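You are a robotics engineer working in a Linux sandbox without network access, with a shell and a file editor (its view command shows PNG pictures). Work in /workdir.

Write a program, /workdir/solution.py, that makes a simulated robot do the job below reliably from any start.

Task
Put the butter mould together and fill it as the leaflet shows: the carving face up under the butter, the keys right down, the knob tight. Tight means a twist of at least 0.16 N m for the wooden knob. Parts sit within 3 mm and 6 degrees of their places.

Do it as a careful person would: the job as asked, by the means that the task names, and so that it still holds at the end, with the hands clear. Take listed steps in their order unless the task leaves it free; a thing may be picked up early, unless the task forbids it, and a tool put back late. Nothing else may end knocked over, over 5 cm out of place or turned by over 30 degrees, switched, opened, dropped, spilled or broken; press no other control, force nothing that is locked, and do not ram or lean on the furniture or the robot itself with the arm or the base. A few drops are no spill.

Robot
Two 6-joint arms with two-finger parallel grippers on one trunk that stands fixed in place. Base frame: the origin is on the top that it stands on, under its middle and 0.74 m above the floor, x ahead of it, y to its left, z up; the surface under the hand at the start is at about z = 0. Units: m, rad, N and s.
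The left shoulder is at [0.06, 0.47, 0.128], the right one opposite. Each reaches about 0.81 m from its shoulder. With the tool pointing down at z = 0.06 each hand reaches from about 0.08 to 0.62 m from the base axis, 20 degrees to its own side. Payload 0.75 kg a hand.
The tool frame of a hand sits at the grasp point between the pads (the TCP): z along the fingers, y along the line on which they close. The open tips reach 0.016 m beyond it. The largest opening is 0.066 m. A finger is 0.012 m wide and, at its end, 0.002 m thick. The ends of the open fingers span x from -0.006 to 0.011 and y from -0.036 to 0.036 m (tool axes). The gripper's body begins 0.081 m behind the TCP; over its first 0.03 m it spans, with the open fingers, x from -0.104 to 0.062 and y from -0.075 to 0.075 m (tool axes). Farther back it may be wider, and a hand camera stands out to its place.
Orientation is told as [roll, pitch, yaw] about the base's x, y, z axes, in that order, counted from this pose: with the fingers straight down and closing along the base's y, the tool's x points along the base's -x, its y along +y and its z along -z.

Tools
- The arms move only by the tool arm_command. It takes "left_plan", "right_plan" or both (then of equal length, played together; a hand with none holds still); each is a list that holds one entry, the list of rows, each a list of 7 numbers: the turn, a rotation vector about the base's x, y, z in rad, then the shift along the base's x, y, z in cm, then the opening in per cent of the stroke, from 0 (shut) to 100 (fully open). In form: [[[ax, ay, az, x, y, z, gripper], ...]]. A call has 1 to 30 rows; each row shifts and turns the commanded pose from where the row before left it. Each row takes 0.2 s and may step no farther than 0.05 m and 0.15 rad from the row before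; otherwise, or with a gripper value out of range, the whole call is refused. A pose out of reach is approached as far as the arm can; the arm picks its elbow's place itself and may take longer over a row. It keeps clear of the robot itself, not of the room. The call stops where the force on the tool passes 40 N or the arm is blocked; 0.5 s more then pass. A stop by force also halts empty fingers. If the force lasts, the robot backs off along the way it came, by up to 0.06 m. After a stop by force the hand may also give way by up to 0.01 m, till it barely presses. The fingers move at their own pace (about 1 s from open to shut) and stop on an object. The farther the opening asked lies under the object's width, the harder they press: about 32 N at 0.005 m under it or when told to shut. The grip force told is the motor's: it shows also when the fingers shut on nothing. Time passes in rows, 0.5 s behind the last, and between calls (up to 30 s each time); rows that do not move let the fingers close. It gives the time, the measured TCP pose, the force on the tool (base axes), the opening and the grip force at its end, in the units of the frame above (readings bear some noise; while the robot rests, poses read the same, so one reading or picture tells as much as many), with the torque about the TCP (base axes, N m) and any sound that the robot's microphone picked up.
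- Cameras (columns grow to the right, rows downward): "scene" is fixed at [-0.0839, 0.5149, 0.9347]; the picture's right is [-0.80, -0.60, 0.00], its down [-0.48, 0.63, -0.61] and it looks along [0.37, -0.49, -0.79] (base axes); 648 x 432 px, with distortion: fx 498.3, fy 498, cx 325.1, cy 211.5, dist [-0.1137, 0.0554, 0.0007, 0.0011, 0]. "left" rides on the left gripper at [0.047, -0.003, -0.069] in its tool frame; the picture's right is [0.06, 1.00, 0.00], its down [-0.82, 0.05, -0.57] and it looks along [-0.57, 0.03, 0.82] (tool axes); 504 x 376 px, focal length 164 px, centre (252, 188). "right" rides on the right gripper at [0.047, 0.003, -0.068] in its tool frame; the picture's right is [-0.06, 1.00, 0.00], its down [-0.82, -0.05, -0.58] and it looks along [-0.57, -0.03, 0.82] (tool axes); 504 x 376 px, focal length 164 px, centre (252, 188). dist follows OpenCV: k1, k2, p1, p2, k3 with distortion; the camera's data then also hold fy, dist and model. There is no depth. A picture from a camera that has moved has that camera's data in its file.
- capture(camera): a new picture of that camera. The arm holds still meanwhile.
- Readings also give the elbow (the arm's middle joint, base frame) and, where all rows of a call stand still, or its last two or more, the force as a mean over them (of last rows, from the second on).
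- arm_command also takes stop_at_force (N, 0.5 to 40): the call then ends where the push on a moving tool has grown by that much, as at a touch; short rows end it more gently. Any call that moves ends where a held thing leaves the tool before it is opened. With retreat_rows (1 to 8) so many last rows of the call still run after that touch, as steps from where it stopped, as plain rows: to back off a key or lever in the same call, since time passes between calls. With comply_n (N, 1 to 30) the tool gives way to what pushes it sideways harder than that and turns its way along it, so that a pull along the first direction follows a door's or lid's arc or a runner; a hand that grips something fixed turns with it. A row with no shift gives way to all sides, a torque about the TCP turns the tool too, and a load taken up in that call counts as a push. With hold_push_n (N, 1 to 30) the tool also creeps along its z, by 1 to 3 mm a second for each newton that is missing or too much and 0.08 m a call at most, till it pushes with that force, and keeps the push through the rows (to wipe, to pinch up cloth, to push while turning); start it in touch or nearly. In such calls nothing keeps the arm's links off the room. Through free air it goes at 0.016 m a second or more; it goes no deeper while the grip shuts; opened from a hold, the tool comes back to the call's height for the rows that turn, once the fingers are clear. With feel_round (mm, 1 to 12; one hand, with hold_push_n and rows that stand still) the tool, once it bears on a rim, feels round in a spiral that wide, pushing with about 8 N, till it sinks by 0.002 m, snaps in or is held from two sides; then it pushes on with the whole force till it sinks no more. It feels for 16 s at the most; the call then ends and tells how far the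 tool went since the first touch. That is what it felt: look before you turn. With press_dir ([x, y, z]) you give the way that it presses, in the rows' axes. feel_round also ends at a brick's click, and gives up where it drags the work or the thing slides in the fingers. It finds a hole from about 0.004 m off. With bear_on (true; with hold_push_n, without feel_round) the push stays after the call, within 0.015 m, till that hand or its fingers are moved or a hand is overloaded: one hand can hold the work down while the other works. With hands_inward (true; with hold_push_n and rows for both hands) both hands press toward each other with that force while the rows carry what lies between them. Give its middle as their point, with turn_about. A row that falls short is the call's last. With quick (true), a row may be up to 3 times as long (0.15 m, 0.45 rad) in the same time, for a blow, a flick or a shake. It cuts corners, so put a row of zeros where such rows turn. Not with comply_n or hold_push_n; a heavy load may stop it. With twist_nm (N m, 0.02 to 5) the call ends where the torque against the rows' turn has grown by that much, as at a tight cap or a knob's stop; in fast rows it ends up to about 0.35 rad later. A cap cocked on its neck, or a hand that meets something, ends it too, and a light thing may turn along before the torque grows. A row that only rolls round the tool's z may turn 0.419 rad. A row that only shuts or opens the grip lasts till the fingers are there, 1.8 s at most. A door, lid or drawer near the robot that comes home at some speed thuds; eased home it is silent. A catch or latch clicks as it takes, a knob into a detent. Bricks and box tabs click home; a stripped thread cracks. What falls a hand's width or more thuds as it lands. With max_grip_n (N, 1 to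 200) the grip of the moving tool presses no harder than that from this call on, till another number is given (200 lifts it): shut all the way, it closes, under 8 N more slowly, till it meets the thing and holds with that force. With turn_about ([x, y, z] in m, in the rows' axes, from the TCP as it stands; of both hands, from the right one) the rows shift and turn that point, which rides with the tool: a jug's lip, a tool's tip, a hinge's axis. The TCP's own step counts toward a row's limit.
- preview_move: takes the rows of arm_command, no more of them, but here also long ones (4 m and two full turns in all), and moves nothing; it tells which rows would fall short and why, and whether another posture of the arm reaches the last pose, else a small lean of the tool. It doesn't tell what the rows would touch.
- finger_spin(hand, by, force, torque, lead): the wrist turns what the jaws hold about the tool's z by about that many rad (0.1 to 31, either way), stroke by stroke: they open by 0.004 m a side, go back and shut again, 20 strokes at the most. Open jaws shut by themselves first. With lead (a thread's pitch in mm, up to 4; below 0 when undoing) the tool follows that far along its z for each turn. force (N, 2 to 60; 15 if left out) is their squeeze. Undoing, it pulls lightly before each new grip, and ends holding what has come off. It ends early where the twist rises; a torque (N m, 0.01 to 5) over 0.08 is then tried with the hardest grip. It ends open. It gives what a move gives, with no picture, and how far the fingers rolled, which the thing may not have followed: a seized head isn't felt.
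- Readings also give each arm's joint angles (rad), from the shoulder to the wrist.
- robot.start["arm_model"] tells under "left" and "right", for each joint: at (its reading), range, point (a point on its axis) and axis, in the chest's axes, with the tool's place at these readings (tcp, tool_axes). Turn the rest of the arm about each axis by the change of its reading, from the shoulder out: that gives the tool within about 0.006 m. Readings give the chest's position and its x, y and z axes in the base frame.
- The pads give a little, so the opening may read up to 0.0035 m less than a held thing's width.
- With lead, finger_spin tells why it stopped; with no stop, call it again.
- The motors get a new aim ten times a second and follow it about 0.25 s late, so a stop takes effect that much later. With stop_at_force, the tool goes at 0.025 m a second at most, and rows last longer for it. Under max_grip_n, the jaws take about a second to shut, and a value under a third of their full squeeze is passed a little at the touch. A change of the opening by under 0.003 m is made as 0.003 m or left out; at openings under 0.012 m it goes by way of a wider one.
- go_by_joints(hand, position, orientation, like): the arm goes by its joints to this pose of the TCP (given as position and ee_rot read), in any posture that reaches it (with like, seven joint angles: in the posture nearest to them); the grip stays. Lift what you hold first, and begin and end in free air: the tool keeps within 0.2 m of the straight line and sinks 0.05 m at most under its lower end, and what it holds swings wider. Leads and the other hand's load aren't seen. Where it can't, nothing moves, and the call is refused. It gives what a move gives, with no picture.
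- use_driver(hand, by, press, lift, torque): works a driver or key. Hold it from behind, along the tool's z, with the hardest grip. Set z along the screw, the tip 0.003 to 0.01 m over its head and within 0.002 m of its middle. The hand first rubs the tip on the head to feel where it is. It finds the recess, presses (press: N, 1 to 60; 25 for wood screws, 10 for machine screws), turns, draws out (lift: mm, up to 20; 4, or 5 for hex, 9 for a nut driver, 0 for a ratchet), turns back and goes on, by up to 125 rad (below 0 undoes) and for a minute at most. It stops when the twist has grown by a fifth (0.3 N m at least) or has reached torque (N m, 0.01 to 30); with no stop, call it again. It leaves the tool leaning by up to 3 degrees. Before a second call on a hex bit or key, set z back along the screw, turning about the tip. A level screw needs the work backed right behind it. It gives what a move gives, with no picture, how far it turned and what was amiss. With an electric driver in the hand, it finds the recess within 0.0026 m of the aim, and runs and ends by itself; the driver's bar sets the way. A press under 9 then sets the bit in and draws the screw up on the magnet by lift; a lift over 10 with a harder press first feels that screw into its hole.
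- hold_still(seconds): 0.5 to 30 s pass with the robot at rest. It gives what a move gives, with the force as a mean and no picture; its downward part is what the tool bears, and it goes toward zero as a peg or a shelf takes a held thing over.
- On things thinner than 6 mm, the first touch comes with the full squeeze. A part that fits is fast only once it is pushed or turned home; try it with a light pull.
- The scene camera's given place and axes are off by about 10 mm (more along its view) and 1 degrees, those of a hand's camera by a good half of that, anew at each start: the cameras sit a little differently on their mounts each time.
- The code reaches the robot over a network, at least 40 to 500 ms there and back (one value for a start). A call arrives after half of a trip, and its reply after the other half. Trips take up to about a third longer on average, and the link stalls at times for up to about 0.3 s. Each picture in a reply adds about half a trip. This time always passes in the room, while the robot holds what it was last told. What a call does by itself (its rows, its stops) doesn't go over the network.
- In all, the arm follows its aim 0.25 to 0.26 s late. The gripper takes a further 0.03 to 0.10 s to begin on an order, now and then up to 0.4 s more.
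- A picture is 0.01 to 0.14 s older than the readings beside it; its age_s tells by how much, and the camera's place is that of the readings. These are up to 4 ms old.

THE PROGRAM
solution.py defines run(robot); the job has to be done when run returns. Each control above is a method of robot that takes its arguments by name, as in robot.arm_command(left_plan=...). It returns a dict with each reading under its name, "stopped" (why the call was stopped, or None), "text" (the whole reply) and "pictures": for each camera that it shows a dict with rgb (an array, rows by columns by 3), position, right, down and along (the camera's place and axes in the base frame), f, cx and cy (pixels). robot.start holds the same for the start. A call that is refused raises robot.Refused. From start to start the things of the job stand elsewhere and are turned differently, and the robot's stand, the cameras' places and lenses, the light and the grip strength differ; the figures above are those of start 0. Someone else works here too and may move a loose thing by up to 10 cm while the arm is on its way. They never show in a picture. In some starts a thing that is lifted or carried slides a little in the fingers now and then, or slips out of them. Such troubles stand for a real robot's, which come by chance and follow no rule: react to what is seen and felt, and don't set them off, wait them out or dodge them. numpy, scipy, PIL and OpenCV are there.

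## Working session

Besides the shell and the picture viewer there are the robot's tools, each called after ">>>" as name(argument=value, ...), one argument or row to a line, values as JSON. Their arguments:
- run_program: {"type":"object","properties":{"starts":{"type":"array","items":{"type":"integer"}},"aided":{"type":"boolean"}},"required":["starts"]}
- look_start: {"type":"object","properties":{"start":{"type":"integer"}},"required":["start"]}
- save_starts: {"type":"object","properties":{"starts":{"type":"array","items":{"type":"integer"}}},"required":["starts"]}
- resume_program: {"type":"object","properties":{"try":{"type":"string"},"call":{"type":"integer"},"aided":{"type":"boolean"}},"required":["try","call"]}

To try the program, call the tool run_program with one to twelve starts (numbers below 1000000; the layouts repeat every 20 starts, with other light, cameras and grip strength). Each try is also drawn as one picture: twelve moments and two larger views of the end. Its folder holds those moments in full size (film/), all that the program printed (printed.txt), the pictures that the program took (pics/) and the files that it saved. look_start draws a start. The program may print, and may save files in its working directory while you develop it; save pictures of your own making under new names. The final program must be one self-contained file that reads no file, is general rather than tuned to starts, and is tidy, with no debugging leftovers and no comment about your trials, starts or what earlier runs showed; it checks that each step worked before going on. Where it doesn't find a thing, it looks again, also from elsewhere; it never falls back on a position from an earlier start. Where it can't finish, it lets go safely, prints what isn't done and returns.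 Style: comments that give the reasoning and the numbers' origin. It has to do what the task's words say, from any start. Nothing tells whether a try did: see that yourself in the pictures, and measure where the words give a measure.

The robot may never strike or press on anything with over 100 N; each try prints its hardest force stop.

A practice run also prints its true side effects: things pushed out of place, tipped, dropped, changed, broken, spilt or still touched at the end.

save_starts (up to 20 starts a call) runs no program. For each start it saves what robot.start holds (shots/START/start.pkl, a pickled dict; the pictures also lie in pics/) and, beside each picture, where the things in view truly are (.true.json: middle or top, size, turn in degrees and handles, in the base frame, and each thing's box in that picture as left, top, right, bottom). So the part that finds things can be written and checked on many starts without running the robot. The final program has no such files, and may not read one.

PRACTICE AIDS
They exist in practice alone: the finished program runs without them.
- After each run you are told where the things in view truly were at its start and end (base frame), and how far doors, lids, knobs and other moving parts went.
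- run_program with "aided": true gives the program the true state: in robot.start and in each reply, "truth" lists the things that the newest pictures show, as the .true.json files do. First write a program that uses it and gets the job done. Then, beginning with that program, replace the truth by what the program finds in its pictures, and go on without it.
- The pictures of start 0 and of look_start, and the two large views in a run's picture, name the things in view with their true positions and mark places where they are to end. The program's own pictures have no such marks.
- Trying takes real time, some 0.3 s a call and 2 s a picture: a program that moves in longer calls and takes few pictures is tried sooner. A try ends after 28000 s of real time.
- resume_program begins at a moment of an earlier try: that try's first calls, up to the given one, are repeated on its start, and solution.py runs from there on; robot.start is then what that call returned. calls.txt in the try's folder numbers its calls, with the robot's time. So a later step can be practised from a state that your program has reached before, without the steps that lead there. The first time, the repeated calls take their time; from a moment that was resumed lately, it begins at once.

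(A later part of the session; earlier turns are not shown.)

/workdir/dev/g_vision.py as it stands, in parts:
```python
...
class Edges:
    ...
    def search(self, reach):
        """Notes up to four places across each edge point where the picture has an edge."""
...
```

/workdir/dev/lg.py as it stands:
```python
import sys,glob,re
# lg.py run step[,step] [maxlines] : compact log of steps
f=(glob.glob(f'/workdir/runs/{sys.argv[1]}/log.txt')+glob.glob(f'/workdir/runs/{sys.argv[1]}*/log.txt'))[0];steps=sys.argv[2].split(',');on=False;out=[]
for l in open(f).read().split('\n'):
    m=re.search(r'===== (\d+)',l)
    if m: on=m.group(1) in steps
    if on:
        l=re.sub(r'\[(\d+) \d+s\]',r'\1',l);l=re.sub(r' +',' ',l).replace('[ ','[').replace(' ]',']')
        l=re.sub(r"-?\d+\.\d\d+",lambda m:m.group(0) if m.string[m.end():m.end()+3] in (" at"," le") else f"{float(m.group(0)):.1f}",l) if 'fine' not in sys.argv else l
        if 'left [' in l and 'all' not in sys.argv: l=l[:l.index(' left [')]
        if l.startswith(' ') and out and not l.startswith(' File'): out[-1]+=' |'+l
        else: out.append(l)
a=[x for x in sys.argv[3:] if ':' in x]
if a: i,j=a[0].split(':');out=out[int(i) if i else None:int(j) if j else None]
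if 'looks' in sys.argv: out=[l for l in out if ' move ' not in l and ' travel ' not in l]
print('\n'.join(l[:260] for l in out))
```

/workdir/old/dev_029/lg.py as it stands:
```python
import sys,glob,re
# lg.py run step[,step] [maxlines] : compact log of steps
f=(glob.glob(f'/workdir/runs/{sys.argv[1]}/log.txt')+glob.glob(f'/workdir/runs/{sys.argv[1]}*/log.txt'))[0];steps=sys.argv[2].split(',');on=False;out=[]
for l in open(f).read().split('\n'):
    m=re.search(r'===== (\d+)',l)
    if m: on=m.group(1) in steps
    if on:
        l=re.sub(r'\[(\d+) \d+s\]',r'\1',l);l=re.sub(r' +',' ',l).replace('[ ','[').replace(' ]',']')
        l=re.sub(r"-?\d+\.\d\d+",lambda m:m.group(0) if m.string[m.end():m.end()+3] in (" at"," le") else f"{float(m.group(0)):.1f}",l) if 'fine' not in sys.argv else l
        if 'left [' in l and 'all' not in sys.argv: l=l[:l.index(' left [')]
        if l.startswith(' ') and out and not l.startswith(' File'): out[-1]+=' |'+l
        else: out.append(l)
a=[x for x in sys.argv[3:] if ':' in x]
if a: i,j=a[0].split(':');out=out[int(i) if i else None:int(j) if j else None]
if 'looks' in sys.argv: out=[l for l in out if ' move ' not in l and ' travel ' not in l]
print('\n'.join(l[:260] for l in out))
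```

View /workdir/pics/a.png

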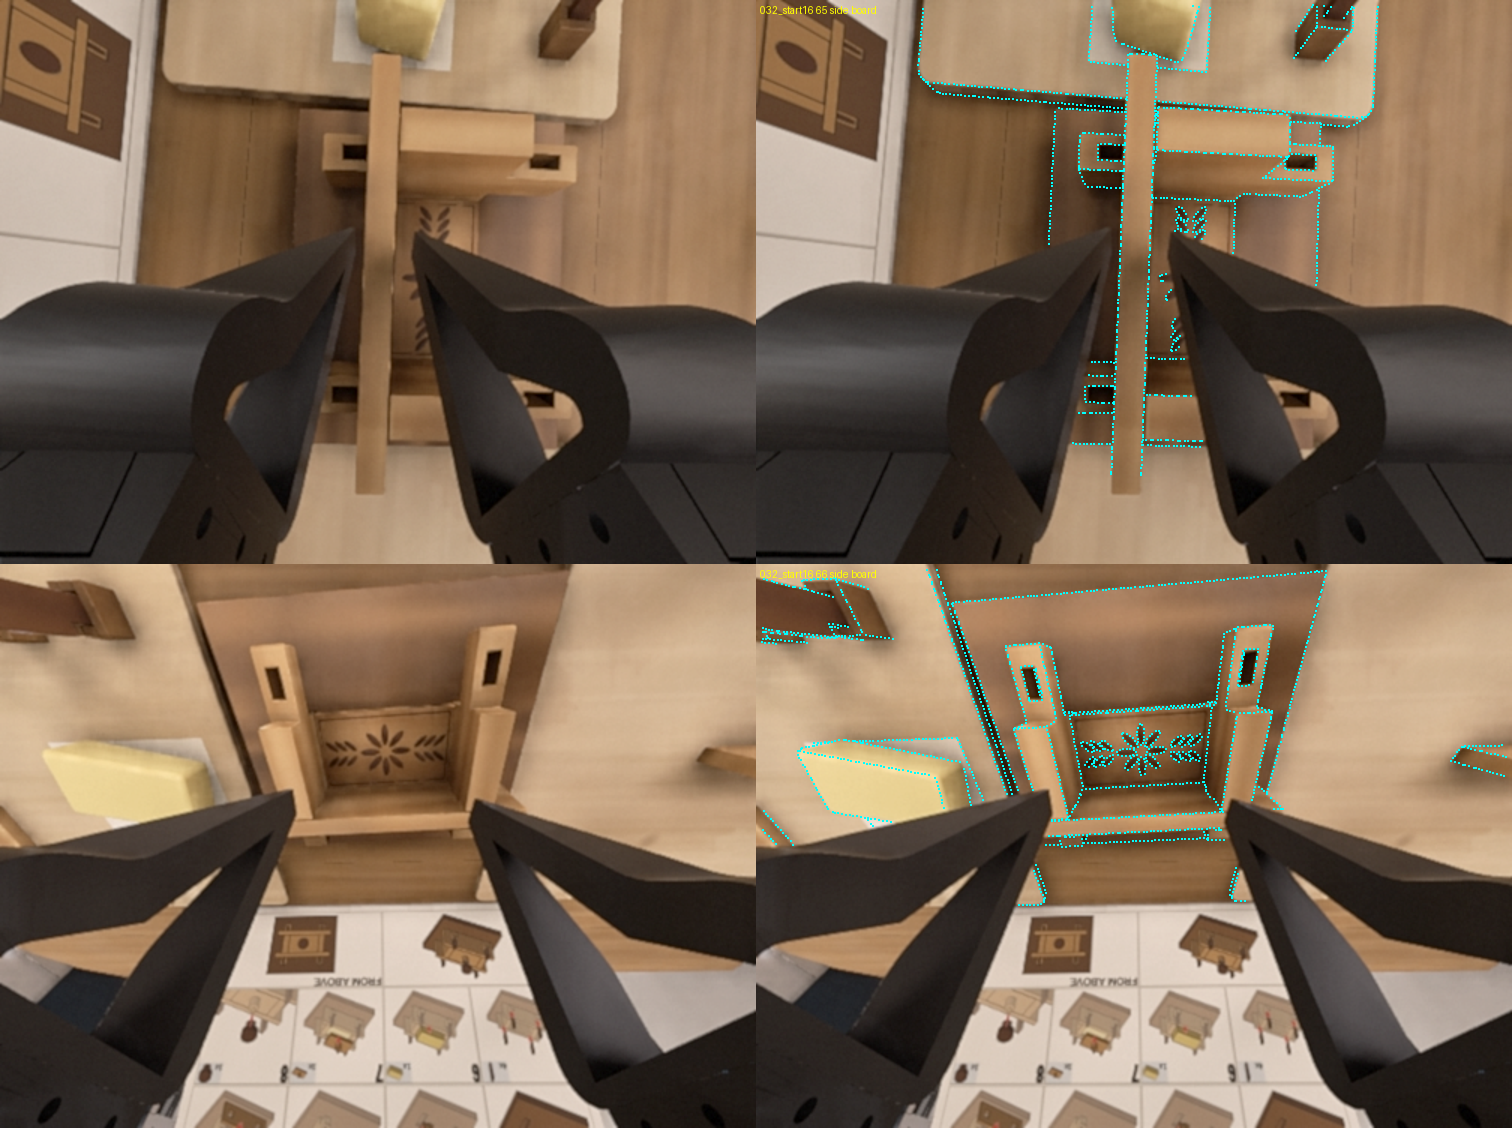

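```bash
cd /workdir; for n in "end board" "carved block" "side board" key butter presser knob; do echo -n "$n: "; grep -h "confirmed $n" runs/032_*/log.txt | sed -E 's/.* ([0-9.]+) at n ([0-9]+)/\1(\2)/' | sort -n | head -14 | tr '\n' ' '; echo; done; python3 dev/lk.py 032_start16 13,15 now | cut -c1-200 | grep -v "move\|travel\|plan" | head -60
```

```text
end board: 0.44(620) 0.44(620) 0.46(645) 0.47(598) 0.71(497) 0.74(465) 0.75(583) 0.77(505) 0.77(525) 0.78(531) 0.78(569) 0.79(531) 0.80(502) 0.80(504) 
carved block: 0.57(918) 0.70(909) 0.71(727) 0.71(844) 0.76(760) 0.76(781) 0.79(927) 0.81(861) 0.82(513) 0.83(818) 0.84(835) 0.86(820) 
side board: 0.45(323) 0.55(443) 0.56(365) 0.69(342) 0.70(458) 0.71(551) 0.72(344) 0.73(478) 0.74(357) 0.74(387) 0.78(301) 0.79(291) 0.79(510) 0.79(530) 
key: 0.46(75) 0.48(79) 0.50(76) 0.55(85) 0.61(87) 0.62(72) 0.63(79) 0.65(70) 0.67(115) 0.67(67) 0.67(80) 0.68(80) 0.69(66) 0.69(87) 
butter: 0.72(322) 0.73(363) 0.73(407) 0.74(349) 0.75(343) 0.75(372) 0.77(345) 0.78(426) 
presser: 0.77(446) 0.79(401) 0.80(371) 0.80(403) 0.80(471) 0.84(398) 0.84(424) 0.85(410) 0.85(523) 
knob: 0.73(124) 0.76(120) 0.81(126) 0.81(134) 0.82(120) 0.82(130) 0.83(117) 
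528 ===== 13 key
531 look#143 0.78 | key 0.60 at [-91.7 -355 -12.6] [-0.1 0.3 -0.8]
533 look#144 0.77 | key 0.66 at [-91.8 -355.4 -13] [-0.1 0.5 -0.9]
535 grip 0 -> 17.9 26.7
537 true walnut [250 -286 79] -90 0;
537 wide key 0.64 to 0.72 at [-0.3 -0.5 -2.2 1.8 -0.1 -0.2]
537 look#145 0.75 | 0.72 tips [0.1 2.7 61.7] [-16.4 -0.2 0.2]
540 true walnut [278 9 166] 92 5;
540 wide key 0.54 to 0.52 at [-0.1 0.5 -0.2 0.3 0 0]
540 look#146 0.63 | 0.54 tips [0.1 2.8 61.7] [-16.4 -0.2 0.2] | mould 0.67 at [-4.6 6.6 1.6] | now [-54.1 -57 105.9] [3.4 -1.9 -0.2]
541 bring miss [0.8 0.8 0] now [-56.1 -59.5 70.2] [0.1 -0.1 0.1] trim [0 0 0]
542 true walnut [277 8 131] 92 2;
542 look#147 0.62 | 0.59 tips [0.2 2.8 61.7] [-16.2 -0.2 0.2] | mould 0.64 at [-4.7 6.5 1.6] | now [-55.5 -59.3 69.7] [0.3 0.1 0.2]
543 bring miss [0 0.6 -0.5] now [-54.3 -59.7 51.7] [0 -0.2 0] trim [0 0 0]
544 true walnut [278 8 112] 92 1;
544 look#148 0.63 | 0.58 tips [0.2 2.8 61.7] [-16.2 -0.2 0.2] | mould 0.64 at [-5 6.4 1.7] | now [-54.2 -60 51.3] [0.1 0 -0.1]
545 bring miss [2 0.9 -0.5] now [-52.8 -59.8 49.4] [0 0 -0.1] trim [0 0 0]
546 bring miss [0.1 -1.7 -2.6] now [-50.9 -57.2 49] [0.4 -0.2 -0.2] trim [0 0 0]
547 bring miss [1.1 1.6 3.8] now [-51.9 -60.5 40.1] [0 0 -0.1] trim [0.1 -1 -1.6]
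548 bring miss [1.2 2.1 1.4] now [-52 -61 40] [-0.1 0 -0.1] trim [0.7 0 0.7]
549 bring miss [0.9 1.5 -1] now [-51.7 -60.4 39.9] [0 0 -0.1] trim [0.7 0 0.7]
550 bring miss [0.5 0.7 -2.9] now [-51.2 -59.6 39.3] [0 0 -0.2] trim [0.7 0 0.7]
551 true walnut [281 9 100] 92 1;
551 look#149 0.65 | 0.52 tips [0.2 2.8 61.7] [-16.2 -0.2 0.2] | mould 0.67 at [-4.9 6.2 1.7] | now [-51.2 -59.2 39.2] [0.1 -0.2 -0.1]
551 entered [0.7 0 0.7]
552 bring miss [-0.4 -1.7 -3.4] now [-50.4 -57.1 38.7] [0.4 -0.2 0] trim [0.7 0 0.7]
553 bring miss [-0.5 -0.3 -0.9] now [-50.2 -58.6 32.3] [0.3 -0.3 -0.2] trim [0.7 0 0.7]
554 bring miss [0.1 -0.7 -3.5] now [-50.9 -58.2 31.1] [0.3 -0.1 -0.1] trim [0.7 0 0.7]
555 bring miss [0.3 0 0.4] now [-51 -58.8 23.3] [0.2 -0.2 -0.1] trim [0.7 0 0.7]
556 bring miss [-0.4 -1.2 -3.6] now [-50.4 -57.6 23.4] [0.4 -0.2 -0.1] trim [0.7 0 0.7]
557 bring miss [-0.9 -0.1 -0.6] now [-49.8 -58.7 16.5] [0.4 -0.4 -0.2] trim [0.7 0 0.7]
558 bring miss [-0.2 0 -2.9] now [-50.5 -58.9 14.9] [0.3 -0.2 -0.2] trim [0.7 0 0.7]
559 bring miss [-0.9 -1.6 -4] now [-49.8 -57.2 12.1] [0.5 -0.3 -0.2] trim [0.7 0 0.7]
560 true walnut [283 10 73] 92 2;
560 look#150 0.70 | 0.51 tips [0.2 2.8 61.7] [-16.2 -0.2 0.2] | mould 0.71 at [-4.8 6 1.6] | now [-49.8 -57.3 12.3] [0.5 -0.4 -0.1]
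560 TROUBLE the key does not go right down
561 grip 0 -> 17.9 27.3
566 ===== 15 key
569 look#152 0.64 | 0.55 tips [0.1 2.7 64] [-14.5 0 0.2] | mould 0.68 at [-4.5 6.3 1.6] | now [-54.8 -55.5 104.2] [5.3 -1.9 0]
570 bring miss [0.2 0.3 -1.1] now [-55.9 -60.2 71.2] [0.2 -0.1 -0.2] trim [0 0 0]
571 look#153 0.61 | 0.58 tips [0.2 2.7 63.9] [-14.6 0 0.2] | mould 0.63 at [-4.9 6 1.5] | now [-55.5 -60.6 71.3] [0.1 0.2 -0.1]
572 bring miss [-0.5 -0.7 -1.5] now [-54.6 -59.3 51.9] [0.2 0.1 0] trim [0 0 0]
573 look#154 0.64 | 0.55 tips [0.2 2.7 63.9] [-14.6 0 0.2] | mould 0.66 at [-5.1 6 1.5] | now [-54.8 -59.4 51.9] [0.2 0.1 -0.1]
574 bring miss [0.3 -0.8 -0.1] now [-51.4 -59.2 48.6] [0 -0.1 -0.1] trim [0 0 0]
575 bring miss [1.2 -0.7 2.2] now [-52.3 -59.2 43.8] [0.1 0.1 0] trim [0 0 0]
576 bring miss [0.1 1.3 -0.4] now [-51.1 -61.2 43.9] [-0.2 0 -0.1] trim [0.7 -0.4 1.3]
577 bring miss [-1.7 -2.3 -2.8] now [-49.4 -57.5 43.8] [0.5 -0.3 0] trim [0.8 0.4 1.1]
578 true walnut [282 10 104] 92 2;
578 look#155 0.64 | 0.55 tips [0.1 2.7 64.2] [-17.6 0.1 0.3] | mould 0.65 at [-5.3 6 1.6] | now [-49.8 -60.9 43.9] [-2.6 -0.2 -0.3]
580 bring miss [0.4 -1.1 -0.2] now [-51.3 -58.8 48.8] [-0.2 0.1 0] trim [0.8 0.4 1.1]
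581 bring miss [-0.1 -1.3 1] now [-50.9 -58.5 45.1] [0 -0.1 0.1] trim [0.8 0.4 1.1]
582 bring miss [0.1 -0.6 -1.8] now [-51 -59.2 45.4] [0 0 0.1] trim [0.8 -0.4 1.7]
583 bring miss [0 -0.4 1.3] now [-50.9 -59.4 39.8] [0.2 -0.1 0.2] trim [0.8 -0.7 0.6]
584 bring miss [0.1 -0.2 -1.1] now [-51 -59.5 39.7] [0.2 -0.1 0.1] trim [0.8 -0.7 0.6]
585 bring miss [0 -1.1 -3.3] now [-50.9 -58.7 39.4] [0.4 -0.1 0.2] trim [0.8 -0.7 0.6]
586 true walnut [282 10 100] 92 5;
586 look#156 0.65 | 0.57 tips [0.1 2.7 64.2] [-17.6 0.1 0.3] | mould 0.68 at [-4.9 5.7 1.6] | now [-50.8 -58.9 38.9] [0.5 -0.1 0.3]
586 entered [0.8 -0.7 0.6]
587 bring miss [-0.4 -0.5 -4] now [-50.5 -58.8 39] [0.5 -0.2 0.3] trim [0.8 -0.7 0.6]
588 look#157 0.67 | 0.60 tips [0.1 2.7 64.2] [-17.6 0.1 0.3] | mould 0.69 at [-4.9 5.8 1.6] | now [-50.5 -58.9 38.7] [0.5 -0.2 0.3]
```

```bash
cd /workdir; python3 dev/lk.py 032_start9 3 now en | cut -c1-230; for s in 0 14 19; do python3 dev/lk.py 032_start$s 3 now | grep -E "plan|bring|relax|q2" | tail -9 | cut -c1-150; done
```

```text
107 ===== 3 carved block
107 plan left carved block 3.8 0 z [0 -0.3 -1] x [0 -1 0.3]
109 travel l off [0.9 -0.4 0.6] [-0.1 -0.2 0.2] q2 1.6 tw 0 w 65.1
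110 true carved [427 297 16] -94 0;
110 look#39 0.81 | carved block 0.12 at [121.7 291.9 -11.6] [0 -0.6 -6.8]
110 TROUBLE the carved block is not where it was
111 grip 75 -> 65.1 0.1
112 move l off [-0.1 -0.8 -2.3] [0 0 0.1] q2 1.5 tw 0 w 65.1
164 bring miss [1.4 0.2 1] now [-1.4 -1.5 48.9] [-22.2 -0.3 0] trim [0 0 0]
166 bring miss [1.2 0.1 1.1] now [-1.2 -1.6 21.9] [-22.2 -0.4 -0.1] trim [0 0 0]
168 bring miss [0.3 -0.9 2.5] now [-0.3 -0.2 10] [-10.6 0.1 -0.1] trim [0 0 0]
170 bring miss [0.6 -0.7 1.7] now [-0.6 0.7 0.8] [0.4 0 -0.1] trim [0 0 0]
171 bring miss [0.2 -0.1 -1.1] now [-0.2 0.1 0.5] [0.1 -0.2 -0.2] trim [0 0 0]
172 bring miss [-0.1 0.5 -2.3] now [0.1 -0.5 0.1] [-0.1 -0.3 -0.2] trim [0 0 0]
174 relax l [-1.3 0.5 1.8]
176 move l off [-1.1 0.7 -4.8] [0.5 0.2 0.1] q2 0.8 tw 0 w 63.8
178 travel l off [-0.1 -0.4 -2.2] [0 -0.2 0.2] q2 0.8 tw 0 w 63.8
144 bring miss [1.2 0.9 0.5] now [-1.2 -2.2 49.5] [-21.7 0 0.1] trim [0 0 0]
146 bring miss [0.9 0.6 1.2] now [-0.9 -2.2 21.7] [-22.1 -0.2 0.1] trim [0 0 0]
148 bring miss [2.5 0 1.7] now [-2.5 -1.2 10.8] [-10.9 0.1 0] trim [0 0 0]
150 bring miss [2.1 -0.1 1.3] now [-2.1 0.1 1.2] [0.1 0.1 -0.2] trim [0 0 0]
151 bring miss [0.8 1.6 -1.9] now [-0.8 -1.6 1.4] [-0.4 -0.1 -0.1] trim [0 0 0]
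152 bring miss [0.8 1.5 -3.3] now [-0.8 -1.5 1.1] [-0.4 -0.3 -0.1] trim [0 0 0]
154 relax l [1.1 -0.5 -0.4]
156 move l off [-2.5 -1.7 -0.2] [0 0 -0.2] q2 0.9 tw 0 w 63.8
158 travel l off [-0.9 0.2 -0.2] [0.3 0 0.1] q2 0.8 tw 0 w 63.8
121 bring miss [1.6 -0.1 0.3] now [-1.6 -1.2 49.7] [-22 0 0] trim [0 0 0]
123 bring miss [1 1.2 0.5] now [-1 -2.8 22.4] [-22.2 0.1 0] trim [0 0 0]
125 bring miss [1.4 -0.1 1.8] now [-1.4 -1.1 10.7] [-10.8 0 0.1] trim [0 0 0]
127 bring miss [1.6 1.1 -2] now [-1.6 -1.1 4.5] [-0.2 -0.1 -0.4] trim [0 0 0]
128 bring miss [1.3 1.4 -0.7] now [-1.3 -1.4 3] [-0.3 -0.1 -0.1] trim [0 0 0]
129 bring miss [1.3 1.4 -2.9] now [-1.3 -1.4 3] [-0.3 -0.1 -0.1] trim [0 0 0]
131 relax l [0 0.1 0]
133 move l off [-3 1.6 -4.9] [0.8 0.3 -0.1] q2 0.7 tw 0 w 64.2
135 travel l off [-0.9 -0.3 0.7] [-0.3 -0.2 -0.2] q2 0.9 tw 0 w 64.2
```

```bash
cd /workdir; python3 dev/lk.py 032_start9 5 now en | cut -c1-250; python3 dev/lk.py 032_start19 3 now en | tail -12 | cut -c1-250
```

```text
120 ===== 5 review
121 travel l off [0.5 -1.1 2.4] [-0.2 -0.2 0.1] q2 0.9 tw 0 w 65.1
122 look#43 0.80 | mould 0.81 at [-0.2 -0.5 0.3] | en [-0.4 -0.2 -0.1 -0.3 0.2 -0.6] | en [-0.4 0.2 0 0 0.6 0.2]
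127 bring miss [1.6 1.1 -2] now [-1.6 -1.1 4.5] [-0.2 -0.1 -0.4] trim [0 0 0]
128 bring miss [1.3 1.4 -0.7] now [-1.3 -1.4 3] [-0.3 -0.1 -0.1] trim [0 0 0]
129 bring miss [1.3 1.4 -2.9] now [-1.3 -1.4 3] [-0.3 -0.1 -0.1] trim [0 0 0]
130 true carved [334 -86 28] 90 0;
130 look#47 0.73 | 0.63 tips [0.2 0.8 3.2] [-13.4 -0.5 0.2] | mould 0.81 at [0.6 0.3 -0.2] | now [-1.2 -1.7 0.1] [0.3 0 -0.1] | en [-0.3 -0.7 0.1 -0.1 -0.4 0.2] | en [0.5 -0.5 -0.1 0.4 -0.5 0]
131 relax l [0 0.1 0]
132 grip 64 -> 63.9 0.1
133 move l off [-3 1.6 -4.9] [0.8 0.3 -0.1] q2 0.7 tw 0 w 64.2
134 look#48 0.71 | mould 0.75 at [0.6 0.2 -0.1] | en [-0.3 -0.3 0.1 -0.1 -0.1 0] | en [0.6 0.2 0 0.4 -0.3 -0.2]
135 travel l off [-0.9 -0.3 0.7] [-0.3 -0.2 -0.2] q2 0.9 tw 0 w 64.2
136 look#49 0.79 | mould 0.81 at [0.1 0.6 -0.2] | en [-0.2 -0.3 0 0.1 0 0.1] | en [0.2 -0.3 0 0 0.1 0.1]
136 confirmed carved block 0.82 at n 513
```

```bash
cd /workdir; python3 dev/lk.py 032_start9 6 now en | cut -c1-250
```

```text
122 ===== 6 carved block
122 plan left carved block 9.1 0 z [0 -0.2 -1] x [0 1 -0.2]
125 travel l off [0.2 -1.3 -0.6] [-0.1 -0.3 0.1] q2 1.8 tw 0 w 65.1
126 look#44 0.77 | carved block 0.87 at [94.8 382.2 -11.8] [-0.3 0.3 -4.5]
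127 move l off [0.2 0.6 -0.2] [0 -0.5 0.3] q2 1.9 tw 0 w 65.1
128 look#45 0.75 | carved block 0.87 at [94.8 382.1 -11.8] [-0.1 0.4 -4.5]
129 move l off [0.6 -1.1 0.2] [-0.1 -0.4 0.1] q2 1.9 tw 0 w 65.1
130 grip 0 -> 54 23.3
131 move l off [-0.2 0.6 -3.3] [0.2 0.3 -0.1] q2 1.8 tw 0 w 54
132 true carved [427 297 48] -94 0;
132 look#46 0.74 | 0.87 tips [0.2 -1.8 3.7] [-10.6 0 0.1]
133 travel l off [-1 -0.3 0.6] [0.1 -0.2 0.1] q2 1 tw -0.1 w 54
134 true carved [333 -88 132] -90 22;
134 look#47 0.72 | 0.77 tips [0.3 -1.9 3.7] [-10.6 0 0.1] | mould 0.78 at [0 -0.8 0.2] | now [-2.3 -4.8 106] [-21.7 -0.1 0.1] | en [-0.1 -0.1 0 0.2 -0.2 -0.3] | en [0 0 0 0 0 0]
135 bring miss [1.2 -0.7 3.2] now [-1.2 -4.6 83.7] [-21.8 0.2 0.1] trim [0 0 0]
136 true carved [334 -88 110] -90 22;
136 look#48 0.70 | 0.84 tips [0.2 -1.9 3.7] [-10.6 0 0.1] | mould 0.71 at [0.1 -1 0.1] | now [-1.1 -4.8 83.7] [-21.7 0.1 0.3] | en [0 -0.1 0 0.2 -0.2 -0.3] | en [0 0 0 0 0 0]
137 bring miss [2.3 0.3 0.3] now [-2.3 -1.6 49.6] [-22 0.2 -0.1] trim [0 0 0]
138 true carved [333 -85 76] -90 22;
138 look#49 0.61 | 0.78 tips [0.2 -1.9 3.8] [-10.6 0 0.1] | mould 0.64 at [0.6 -0.8 -0.2] | now [-2.3 -2.3 48.8] [-22 0.3 0.2] | en [0 -0.1 0.1 0.4 -0.1 -0.1] | en [-0.1 0.2 0.1 0.3 -0.9 0.8]
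139 bring miss [1.7 0.6 0.4] now [-1.7 -2.2 22.6] [-22.2 0.1 0.1] trim [0 0 0]
140 true carved [334 -85 49] -90 23;
140 look#50 0.74 | 0.78 tips [0.2 -1.9 3.8] [-10.6 0 0.1] | mould 0.82 at [0.5 -0.8 -0.1] | now [-1.1 -2 21.9] [-22.3 -0.1 -0.1] | en [0.1 0 0 -0.5 -0.2 -0.2] | en [-0.1 0 0 0 -0.1 0]
141 bring miss [2.1 0 0.8] now [-2.1 -1.1 11.7] [-10.8 0.2 0.1] trim [0 0 0]
142 true carved [333 -85 40] -90 11;
142 look#51 0.72 | 0.82 tips [0.2 -1.9 3.8] [-10.6 0 0.1] | mould 0.80 at [0.5 -1.1 -0.2] | now [-2.6 -1.1 12] [-10.8 0.4 0.2] | en [0 -0.1 0.1 -0.6 -0.2 0.4] | en [0 0.1 0 -0.3 0.1 0.2]
143 bring miss [1.7 0.3 0.4] now [-1.7 -0.3 2.1] [0 -0.1 0] trim [0 0 0]
144 bring miss [0.9 1.2 -0.8] now [-0.9 -1.2 0.7] [-0.1 -0.2 0.1] trim [0 0 0]
145 bring miss [0.7 2.1 -8.9] now [-0.7 -2.1 6.7] [-0.5 -0.2 0.1] trim [0 0 0]
146 true end [335 -149 50] 90 9; carved [334 -87 35] -90 1;
146 look#52 0.57 | 0.82 tips [0.2 -1.9 3.8] [-10.6 0 0.1]
146 wide plinth 0.00 to 0.44 at [0.6 -1.1 0 0 0 1.2] | mould 0.56 at [0.3 -0.3 -0.3] | now [-1.1 -2.6 6.8] [-0.5 -0.2 0.2] | en [-0.6 -0.8 0.1 4.1 -0.4 0.6] | en [-0.1 -0.2 0 0.5 0 0.5]
146 TROUBLE the carved block does not go right down
147 grip 0 -> 54 23
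148 move l off [-0.6 -0.7 -1.3] [0.2 0.1 0.4] q2 0.3 tw 0 w 54
```

```bash
cd /workdir; for s in 0 2 3 5 9 12 13 14 16 17 18 19; do echo -n "s$s: "; python3 - <<EOF
import re
out=[];cur=[]
for l in open('runs/032_start$s/log.txt'):
    m=re.search(r'plan (left|right) (.*?) (inf|[\d.]+) ',l)
    if m: cur.append((float(m.group(3)),m.group(1)[0],m.group(2)[:2]))
    elif cur:
        c=min(cur);out.append(f'{c[2]}{c[1].upper()}{c[0]:.1f}');cur=[]
print(' '.join(out))
EOF
done
```

```text
s0: enL1.8 enL0.1 caL3.9 siL2.9 siL2.0 keR1.2 keR1.3 keR1.3 keR1.2 buR1.2 prR0.0 knR0.0
s2: enL0.2 enL0.0 caL2.7 siL1.2 siL1.2 keR2.8 keR1.8 keR1.5 keR3.5 keR1.4 buR1.5 buR1.5 prR0.1 keLinf keLinf
s3: enL0.2 enL0.2 caL2.6 siL4.5 siL5.6 keR2.9 keR1.7 keR1.2 keR1.2 buR1.3 prR0.0 knR0.0 knL1.5
s5: enL0.1 enL0.1 caL2.8 siL3.8 siL3.9 keR2.7 keR1.8 keR1.4 keR1.4 buR1.5 buR1.5 prR0.1 knR0.0 knL0.5
s9: enL1.4 enL0.3 caL3.8 caL9.1 enL7.6 caL3.6 siL6.7 siL5.4 siL7.5 keR1.7 keR1.8 keR1.7 keR1.7 buR1.8
s12: enL0.1 enL0.0 caL2.6 siL1.0 siL1.1 keR3.2 keR1.7 keR1.4 keR1.4 buR1.5 prR0.1 prR0.1 prR0.1 knR0.0 knL0.6
s13: enL0.1 enL0.0 caL2.6 caL2.6 siL1.6 siL1.6 keR2.9 keR1.8 keR1.2 keR1.1 buR1.2 prR0.0 knR0.0 knL1.8
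s14: enL1.8 enL0.4 caL4.2 siL7.4 siL6.0 siL8.5 keR1.3 keR1.2 keR1.2 keR1.2 buR1.2 prR0.0 knR0.0 knR0.0
s16: enL0.2 enL0.2 caL2.7 siL4.2 siL3.4 siL3.5 siL4.2 keR4.3 keR2.7 keR1.8 keR1.8 buR2.2 keR12.5
s17: enL0.1 enL0.1 caL2.7 siL2.4 siL2.4 keR3.2 keR2.0 keR1.7 keR1.6 buR1.8 prR0.3 knR0.0 knL0.8
s18: enL0.1 enL0.1 caL2.6 siL3.6 siL3.7 keR3.3 keR1.9 keR1.6 keR1.7 buR1.8 keR2.6 prR0.2 keR2.7
s19: enL1.4 enL0.0 caL3.9 siL1.9 siL1.5 keR1.4 keR1.4 keR1.5 keR1.4 buR1.5 buR1.5 keR2.9 prR0.1 knR0.0
```

```bash
cd /workdir; grep "=====" runs/032_start14/log.txt | tail -5; python3 dev/lk.py 032_start14 15 now kn pr | cut -c1-260 | head -50
```

```text
[626 1117s] ===== 16 knob
[635 1133s] ===== 17 search
[681 1257s] ===== 18 search
[728 1382s] ===== 19 search
[775 1509s] ===== 20 search
623 ===== 15 review
625 travel r off [-1.8 -1.3 32.1] [3.4 -2.7 0] q2 1.2 tw 0 w 65.8
626 look#170 0.73 | mould 0.78 at [-1.5 4.5 0.4] | pr [-0.6 1.1 -0.7 0 0.1 0.1]
```

```bash
cd /workdir; python3 dev/lk.py 032_start14 14 now kn pr | cut -c1-280 | head -60
```

```text
591 ===== 14 knob
591 plan right knob 0 0 z [0 0 -1] x [0 1 0]
591 plan right knob 0 0 z [0 0 -1] x [0 1 0]
593 travel r off [-0.1 1.1 -2.2] [0.4 0.1 -0.2] q2 1.6 tw 0 w 52.1
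594 look#163 0.78 | knob 0.77 at [137.8 -279.4 -13.9] [0.2 0.1 1.6]
595 move r off [1.1 1.3 0.5] [0.1 -0.2 0.2] q2 1.7 tw 0 w 52.1
596 look#164 0.77 | knob 0.79 at [137.8 -279.5 -14] [0.2 0.1 1.5]
597 move r off [0.7 0.8 0.1] [0.1 -0.2 0.2] q2 1.7 tw 0 w 52.1
598 grip 0 -> 34.4 33
599 move r off [-0.6 0.5 -0.9] [0.2 0.1 0] q2 1.7 tw 0 w 34.4
600 true wooden [472 -360 60] -90 0;
600 look#165 0.77 | 0.79 tips [-0.1 3.9 21.7] [0.3 -0.2 0.2]
603 travel r off [-1.1 0.3 -1.4] [-0.1 -0.2 -0.3] q2 1.2 tw 0 w 34.4
604 true wooden [330 -81 163] -156 0;
604 wide knob 0.39 to 0.45 at [-0.4 -0.1 -0.4 0.3 -0.6 0]
604 look#166 0.80 | 0.45 tips [0 -4.6 22.1] [0.3 0.2 0] | mould 0.82 at [-1.3 4.4 0.6] | now [-2.2 0.5 122.8] [0.5 -0.2 -64.6] | pr [-0.3 -0.2 -0.5 0 -0.7 0.2]
605 bring miss [1.2 -1 0.8] now [-1.2 1 102.2] [0.3 0 -64.2] trim [0 0 0]
606 true wooden [332 -81 141] -156 0;
606 look#167 0.79 | 0.63 tips [0 -4.6 22.1] [0.3 0.2 0] | mould 0.80 at [-1.3 4.2 0.6] | now [-1.1 1.4 101.4] [0.1 0.1 -64.2] | pr [-0.4 -0.1 -0.5 0.1 -0.4 0.1]
607 bring miss [0.4 0.1 1] now [-0.5 -0.1 100] [0 -0.1 -64.2] trim [0 0 0]
608 bring miss [-0.1 -0.9 0.8] now [0.1 0.9 97.7] [0.3 -0.2 -64.2] trim [0 0 0]
609 bring miss [1.6 0.8 0.7] now [-1.7 -0.8 95.3] [-0.1 0 -64.2] trim [-0.1 -0.6 0.5]
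610 bring miss [-0.1 -0.1 -0.4] now [0.1 0.1 93.9] [0.1 0 -64.2] trim [0.9 -0.1 0.9]
611 bring miss [-1.3 -1.2 -0.9] now [1.3 1.2 91.9] [0.5 -0.1 -64.2] trim [0.9 -0.1 0.9]
612 bring miss [-0.4 -0.6 -2.2] now [0.4 0.6 90.7] [0.3 -0.1 -63.9] trim [0.9 -0.1 0.9]
613 true wooden [333 -81 131] -155 0;
613 look#168 0.81 | 0.51 tips [0 -4.6 22.1] [0.3 0.2 0] | mould 0.81 at [-1.2 4.3 0.6] | now [0.3 0.7 90.8] [0.2 0 -63.9] | pr [-0.4 0.9 0.3 -0.3 -0.7 0.1]
613 entered [0.9 -0.1 0.9]
614 grip 0 -> 35 14
616 move r off [-0.6 -0.1 2.8] [0.7 -0.3 0.1] q2 1.3 tw 0 w 35
617 grip 52 -> 51.8 0.1
619 move r off [-0.7 0.6 -1] [-0.1 -0.1 0] q2 1.3 tw 0 w 51.8
620 true wooden [324 -167 40] -179 90;
620 look#169 0.77 | mould 0.82 at [-0.6 4.1 0.3] | pr [-0.8 0.3 -0.1 0.4 -1.3 0.2] | kn [0.1 0.7 0.7 0 0 0]
620 wide knob 275.57 to 300.70 at [-12 -4.8 7.3 -5.4 1.8 -0.1]
620 TROUBLE the knob is not in its seat
621 grip 62 -> 61.9 0.1
622 move r off [-0.6 1.2 -2.2] [0.1 0 0.1] q2 1.2 tw 0 w 61.9
```

```bash
cd /workdir; for s in 0 3 5 12 13 17 19; do n=$(grep "=====.*knob" runs/032_start$s/log.txt | tail -1 | awk '{print $4}'); echo "s$s step $n"; python3 dev/lk.py 032_start$s $n now kn | grep -B3 -A8 "entered" | grep -v "grip" | sed -E 's/\| mould[^|]*//; s/trim.*//; s/q2.*//' | cut -c1-150; done
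```

```text
s0 step 12
520 bring miss [-0.6 -1 -0.6] now [0.9 1.2 89.1] [0.4 0.1 -66.1] 
521 true presser [336 -88 94] 90 1; wooden [337 -88 128] -156 1;
521 look#148 0.80 | 0.56 tips [0.1 -2.2 21.8] [2.2 0.3 0] | now [1.2 0.5 88.9] [0.4 0.1 -66.1]
521 entered [0.7 -0.3 0.6]
524 move r off [-0.5 -0.5 -0.3] [0.1 -0.3 0.4] 
527 move r off [-0.1 -0.5 -1.1] [0.1 0.2 -0.6] 
528 true wooden [336 -87 127] -93 0;
528 look#149 0.82 | kn [-0.6 -0.3 -1.5 0 0 0]
529 move r off [-0.6 -1.2 -0.1] [0.2 -0.1 0] 
s3 step 14
588 bring miss [0 0 -1.9] now [0.2 0.2 90.5] [0.1 0 1.3] 
589 true wooden [333 18 128] 92 0;
589 look#167 0.81 | 0.56 tips [0.4 -3.7 24.7] [-2.2 0.4 0] | now [-0.2 0.5 90.1] [0 0 1.3]
589 entered [1 0.3 1.5]
592 move l off [0.5 -0.9 2.6] [-0.2 -0.5 0.5] 
595 move l off [-0.5 1.1 -0.3] [0.2 0.1 0.1] 
596 true wooden [333 17 127] 156 0;
596 look#168 0.80 | kn [-0.2 0 -0.4 0 0 0]
597 move l off [-0.3 0.2 0.1] [0.1 0 0.1] 
s5 step 15
574 true wooden [332 12 129] -82 6;
574 wide knob 0.42 to 0.40 at [0.1 0.4 0 0.6 -0.1 0.1]
574 look#164 0.83 | 0.42 tips [0.3 -3.7 20.7] [4.6 0.2 0] | now [-0.1 -2.8 90.2] [-0.7 -0.3 -1.3]
574 entered [0.1 1 0.9]
577 move l off [0.6 -0.1 0] [-0.1 0 0.5] 
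580 move l off [-0.8 -1 4.5] [-0.2 -0.1 -0.4] 
581 true wooden [333 13 127] -19 0;
581 look#165 0.83 | kn [0.3 -0.1 -0.8 0 0 0]
582 move l off [-0.7 -1.5 3.7] [-0.3 -0.3 -0.1] 
s12 step 18
553 true wooden [333 11 128] 10 0;
553 wide knob 0.33 to 0.38 at [0 -0.2 -0.6 -1.1 0 0]
553 look#163 0.79 | 0.38 tips [-0.6 -3.5 23.7] [4.4 -0.2 -0.1] | now [-1.3 -0.7 89.2] [-1.2 0.1 -1.9]
553 entered [0.8 0.8 1.5]
556 move l off [0.5 0.2 2.1] [-0.4 -0.1 0.5] 
559 move l off [-0.3 -1.7 -1.1] [0 -0.1 -0.1] 
560 true wooden [335 12 127] 73 0;
560 look#164 0.82 | kn [-0.1 0.2 -0.8 0 0 0]
561 move l off [-1.7 -0.5 0.1] [0.1 0 0] 
s13 step 15
538 bring miss [-0.6 -0.2 -0.6] now [0.1 0.7 89.1] [-0.2 -0.3 1.4] 
539 true wooden [333 14 128] 84 4;
539 look#159 0.74 | 0.45 tips [-0.9 -4.1 22.1] [3 0.1 0.1] | now [-1.6 0.8 89.1] [-0.1 -0.1 1.4]
539 entered [0.5 1.9 1.1]
542 move l off [0.7 -1 0.6] [-0.2 -0.1 0.6] 
545 move l off [-1.4 -1.8 -2.5] [0.2 0.1 -0.1] 
546 true wooden [334 13 127] 147 0;
546 look#160 0.74 | kn [-0.1 -0.2 -1.1 0 0 0]
547 move l off [-0.7 -1.6 -0.6] [-0.1 0 0.1] 
s17 step 12
532 bring miss [0.2 0.5 -1.6] now [0.1 -0.1 90.1] [-0.4 0 0.6] 
533 true wooden [334 17 128] 96 0;
533 look#155 0.79 | 0.47 tips [0 -5.5 25.9] [1.8 0 0] | now [0.3 0.4 90.1] [-0.5 -0.1 0.6]
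533 entered [1.4 0.7 1.7]
536 move l off [-0.1 -0.2 5.9] [-0.7 -0.3 0.4] 
539 move l off [-1.3 -0.2 0] [0.3 0.1 0.1] 
540 true wooden [334 18 127] 161 0;
540 look#156 0.79 | kn [0.1 1.1 -0.8 -0.1 0 0]
541 move l off [-1.1 -0.8 -2.2] [0.1 0.1 0.2] 
s19 step 19
625 bring miss [0 -0.1 -0.8] now [-0.6 -0.5 89.3] [0.3 0 -65.4] 
626 true wooden [335 -88 129] -160 1;
626 look#177 0.79 | 0.56 tips [-0.2 -4.1 21.2] [2.3 0.3 -0.1] | now [-0.8 -1 89.1] [0.3 -0.1 -65.5]
626 entered [0.9 -0.9 0.2]
629 move r off [-0.6 0.7 0.4] [0.1 -0.4 0.2] 
632 move r off [-0.8 0.9 -0.3] [0 0.1 0] 
633 true wooden [334 -87 127] -96 0;
633 look#178 0.80 | kn [-0.4 -0.4 -1.1 0 0 0]
634 move r off [-0.8 0.8 0.8] [0.1 0.1 0] 
```

```bash
cd /workdir; export OMP_NUM_THREADS=1 OPENBLAS_NUM_THREADS=1; head -20 dev/ms.py | cut -c1-200; python3 dev/ms.py 2.6 160,90,350,260 both 032_start14:165,167,168 032_start17:155
```

```text
exec(open('/workdir/dev/holdset.py').read())
# ms.py scale crop|- [both|raw] run:idx,idx run:idx ...
sc=float(sys.argv[1]);crop=tuple(map(int,sys.argv[2].split(','))) if ',' in sys.argv[2] else None;ims=[];lab=[]
for a in sys.argv[3:]:
    if ':' not in a: continue
    r,idx=a.split(':');E=loads(open(rundir(r)+'/views.pkl','rb').read())
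    for i in map(int,idx.split(',')):
        v=mkview(E[i]);finger_blind(v)
        if 'both' in sys.argv: ims.append(overlay(v,[],sc,crop));lab.append('')
        ims.append(overlay(v,[] if 'raw' in sys.argv else v.bodies,sc,crop));lab.append(f"{r} {i} {v.e['label']}")
c=max(1,min(len(ims),int(2000//ims[0].shape[1])));c-=c%2 if 'both' in sys.argv and c>1 else 0
grid(ims,cols=c,labels=lab)
```

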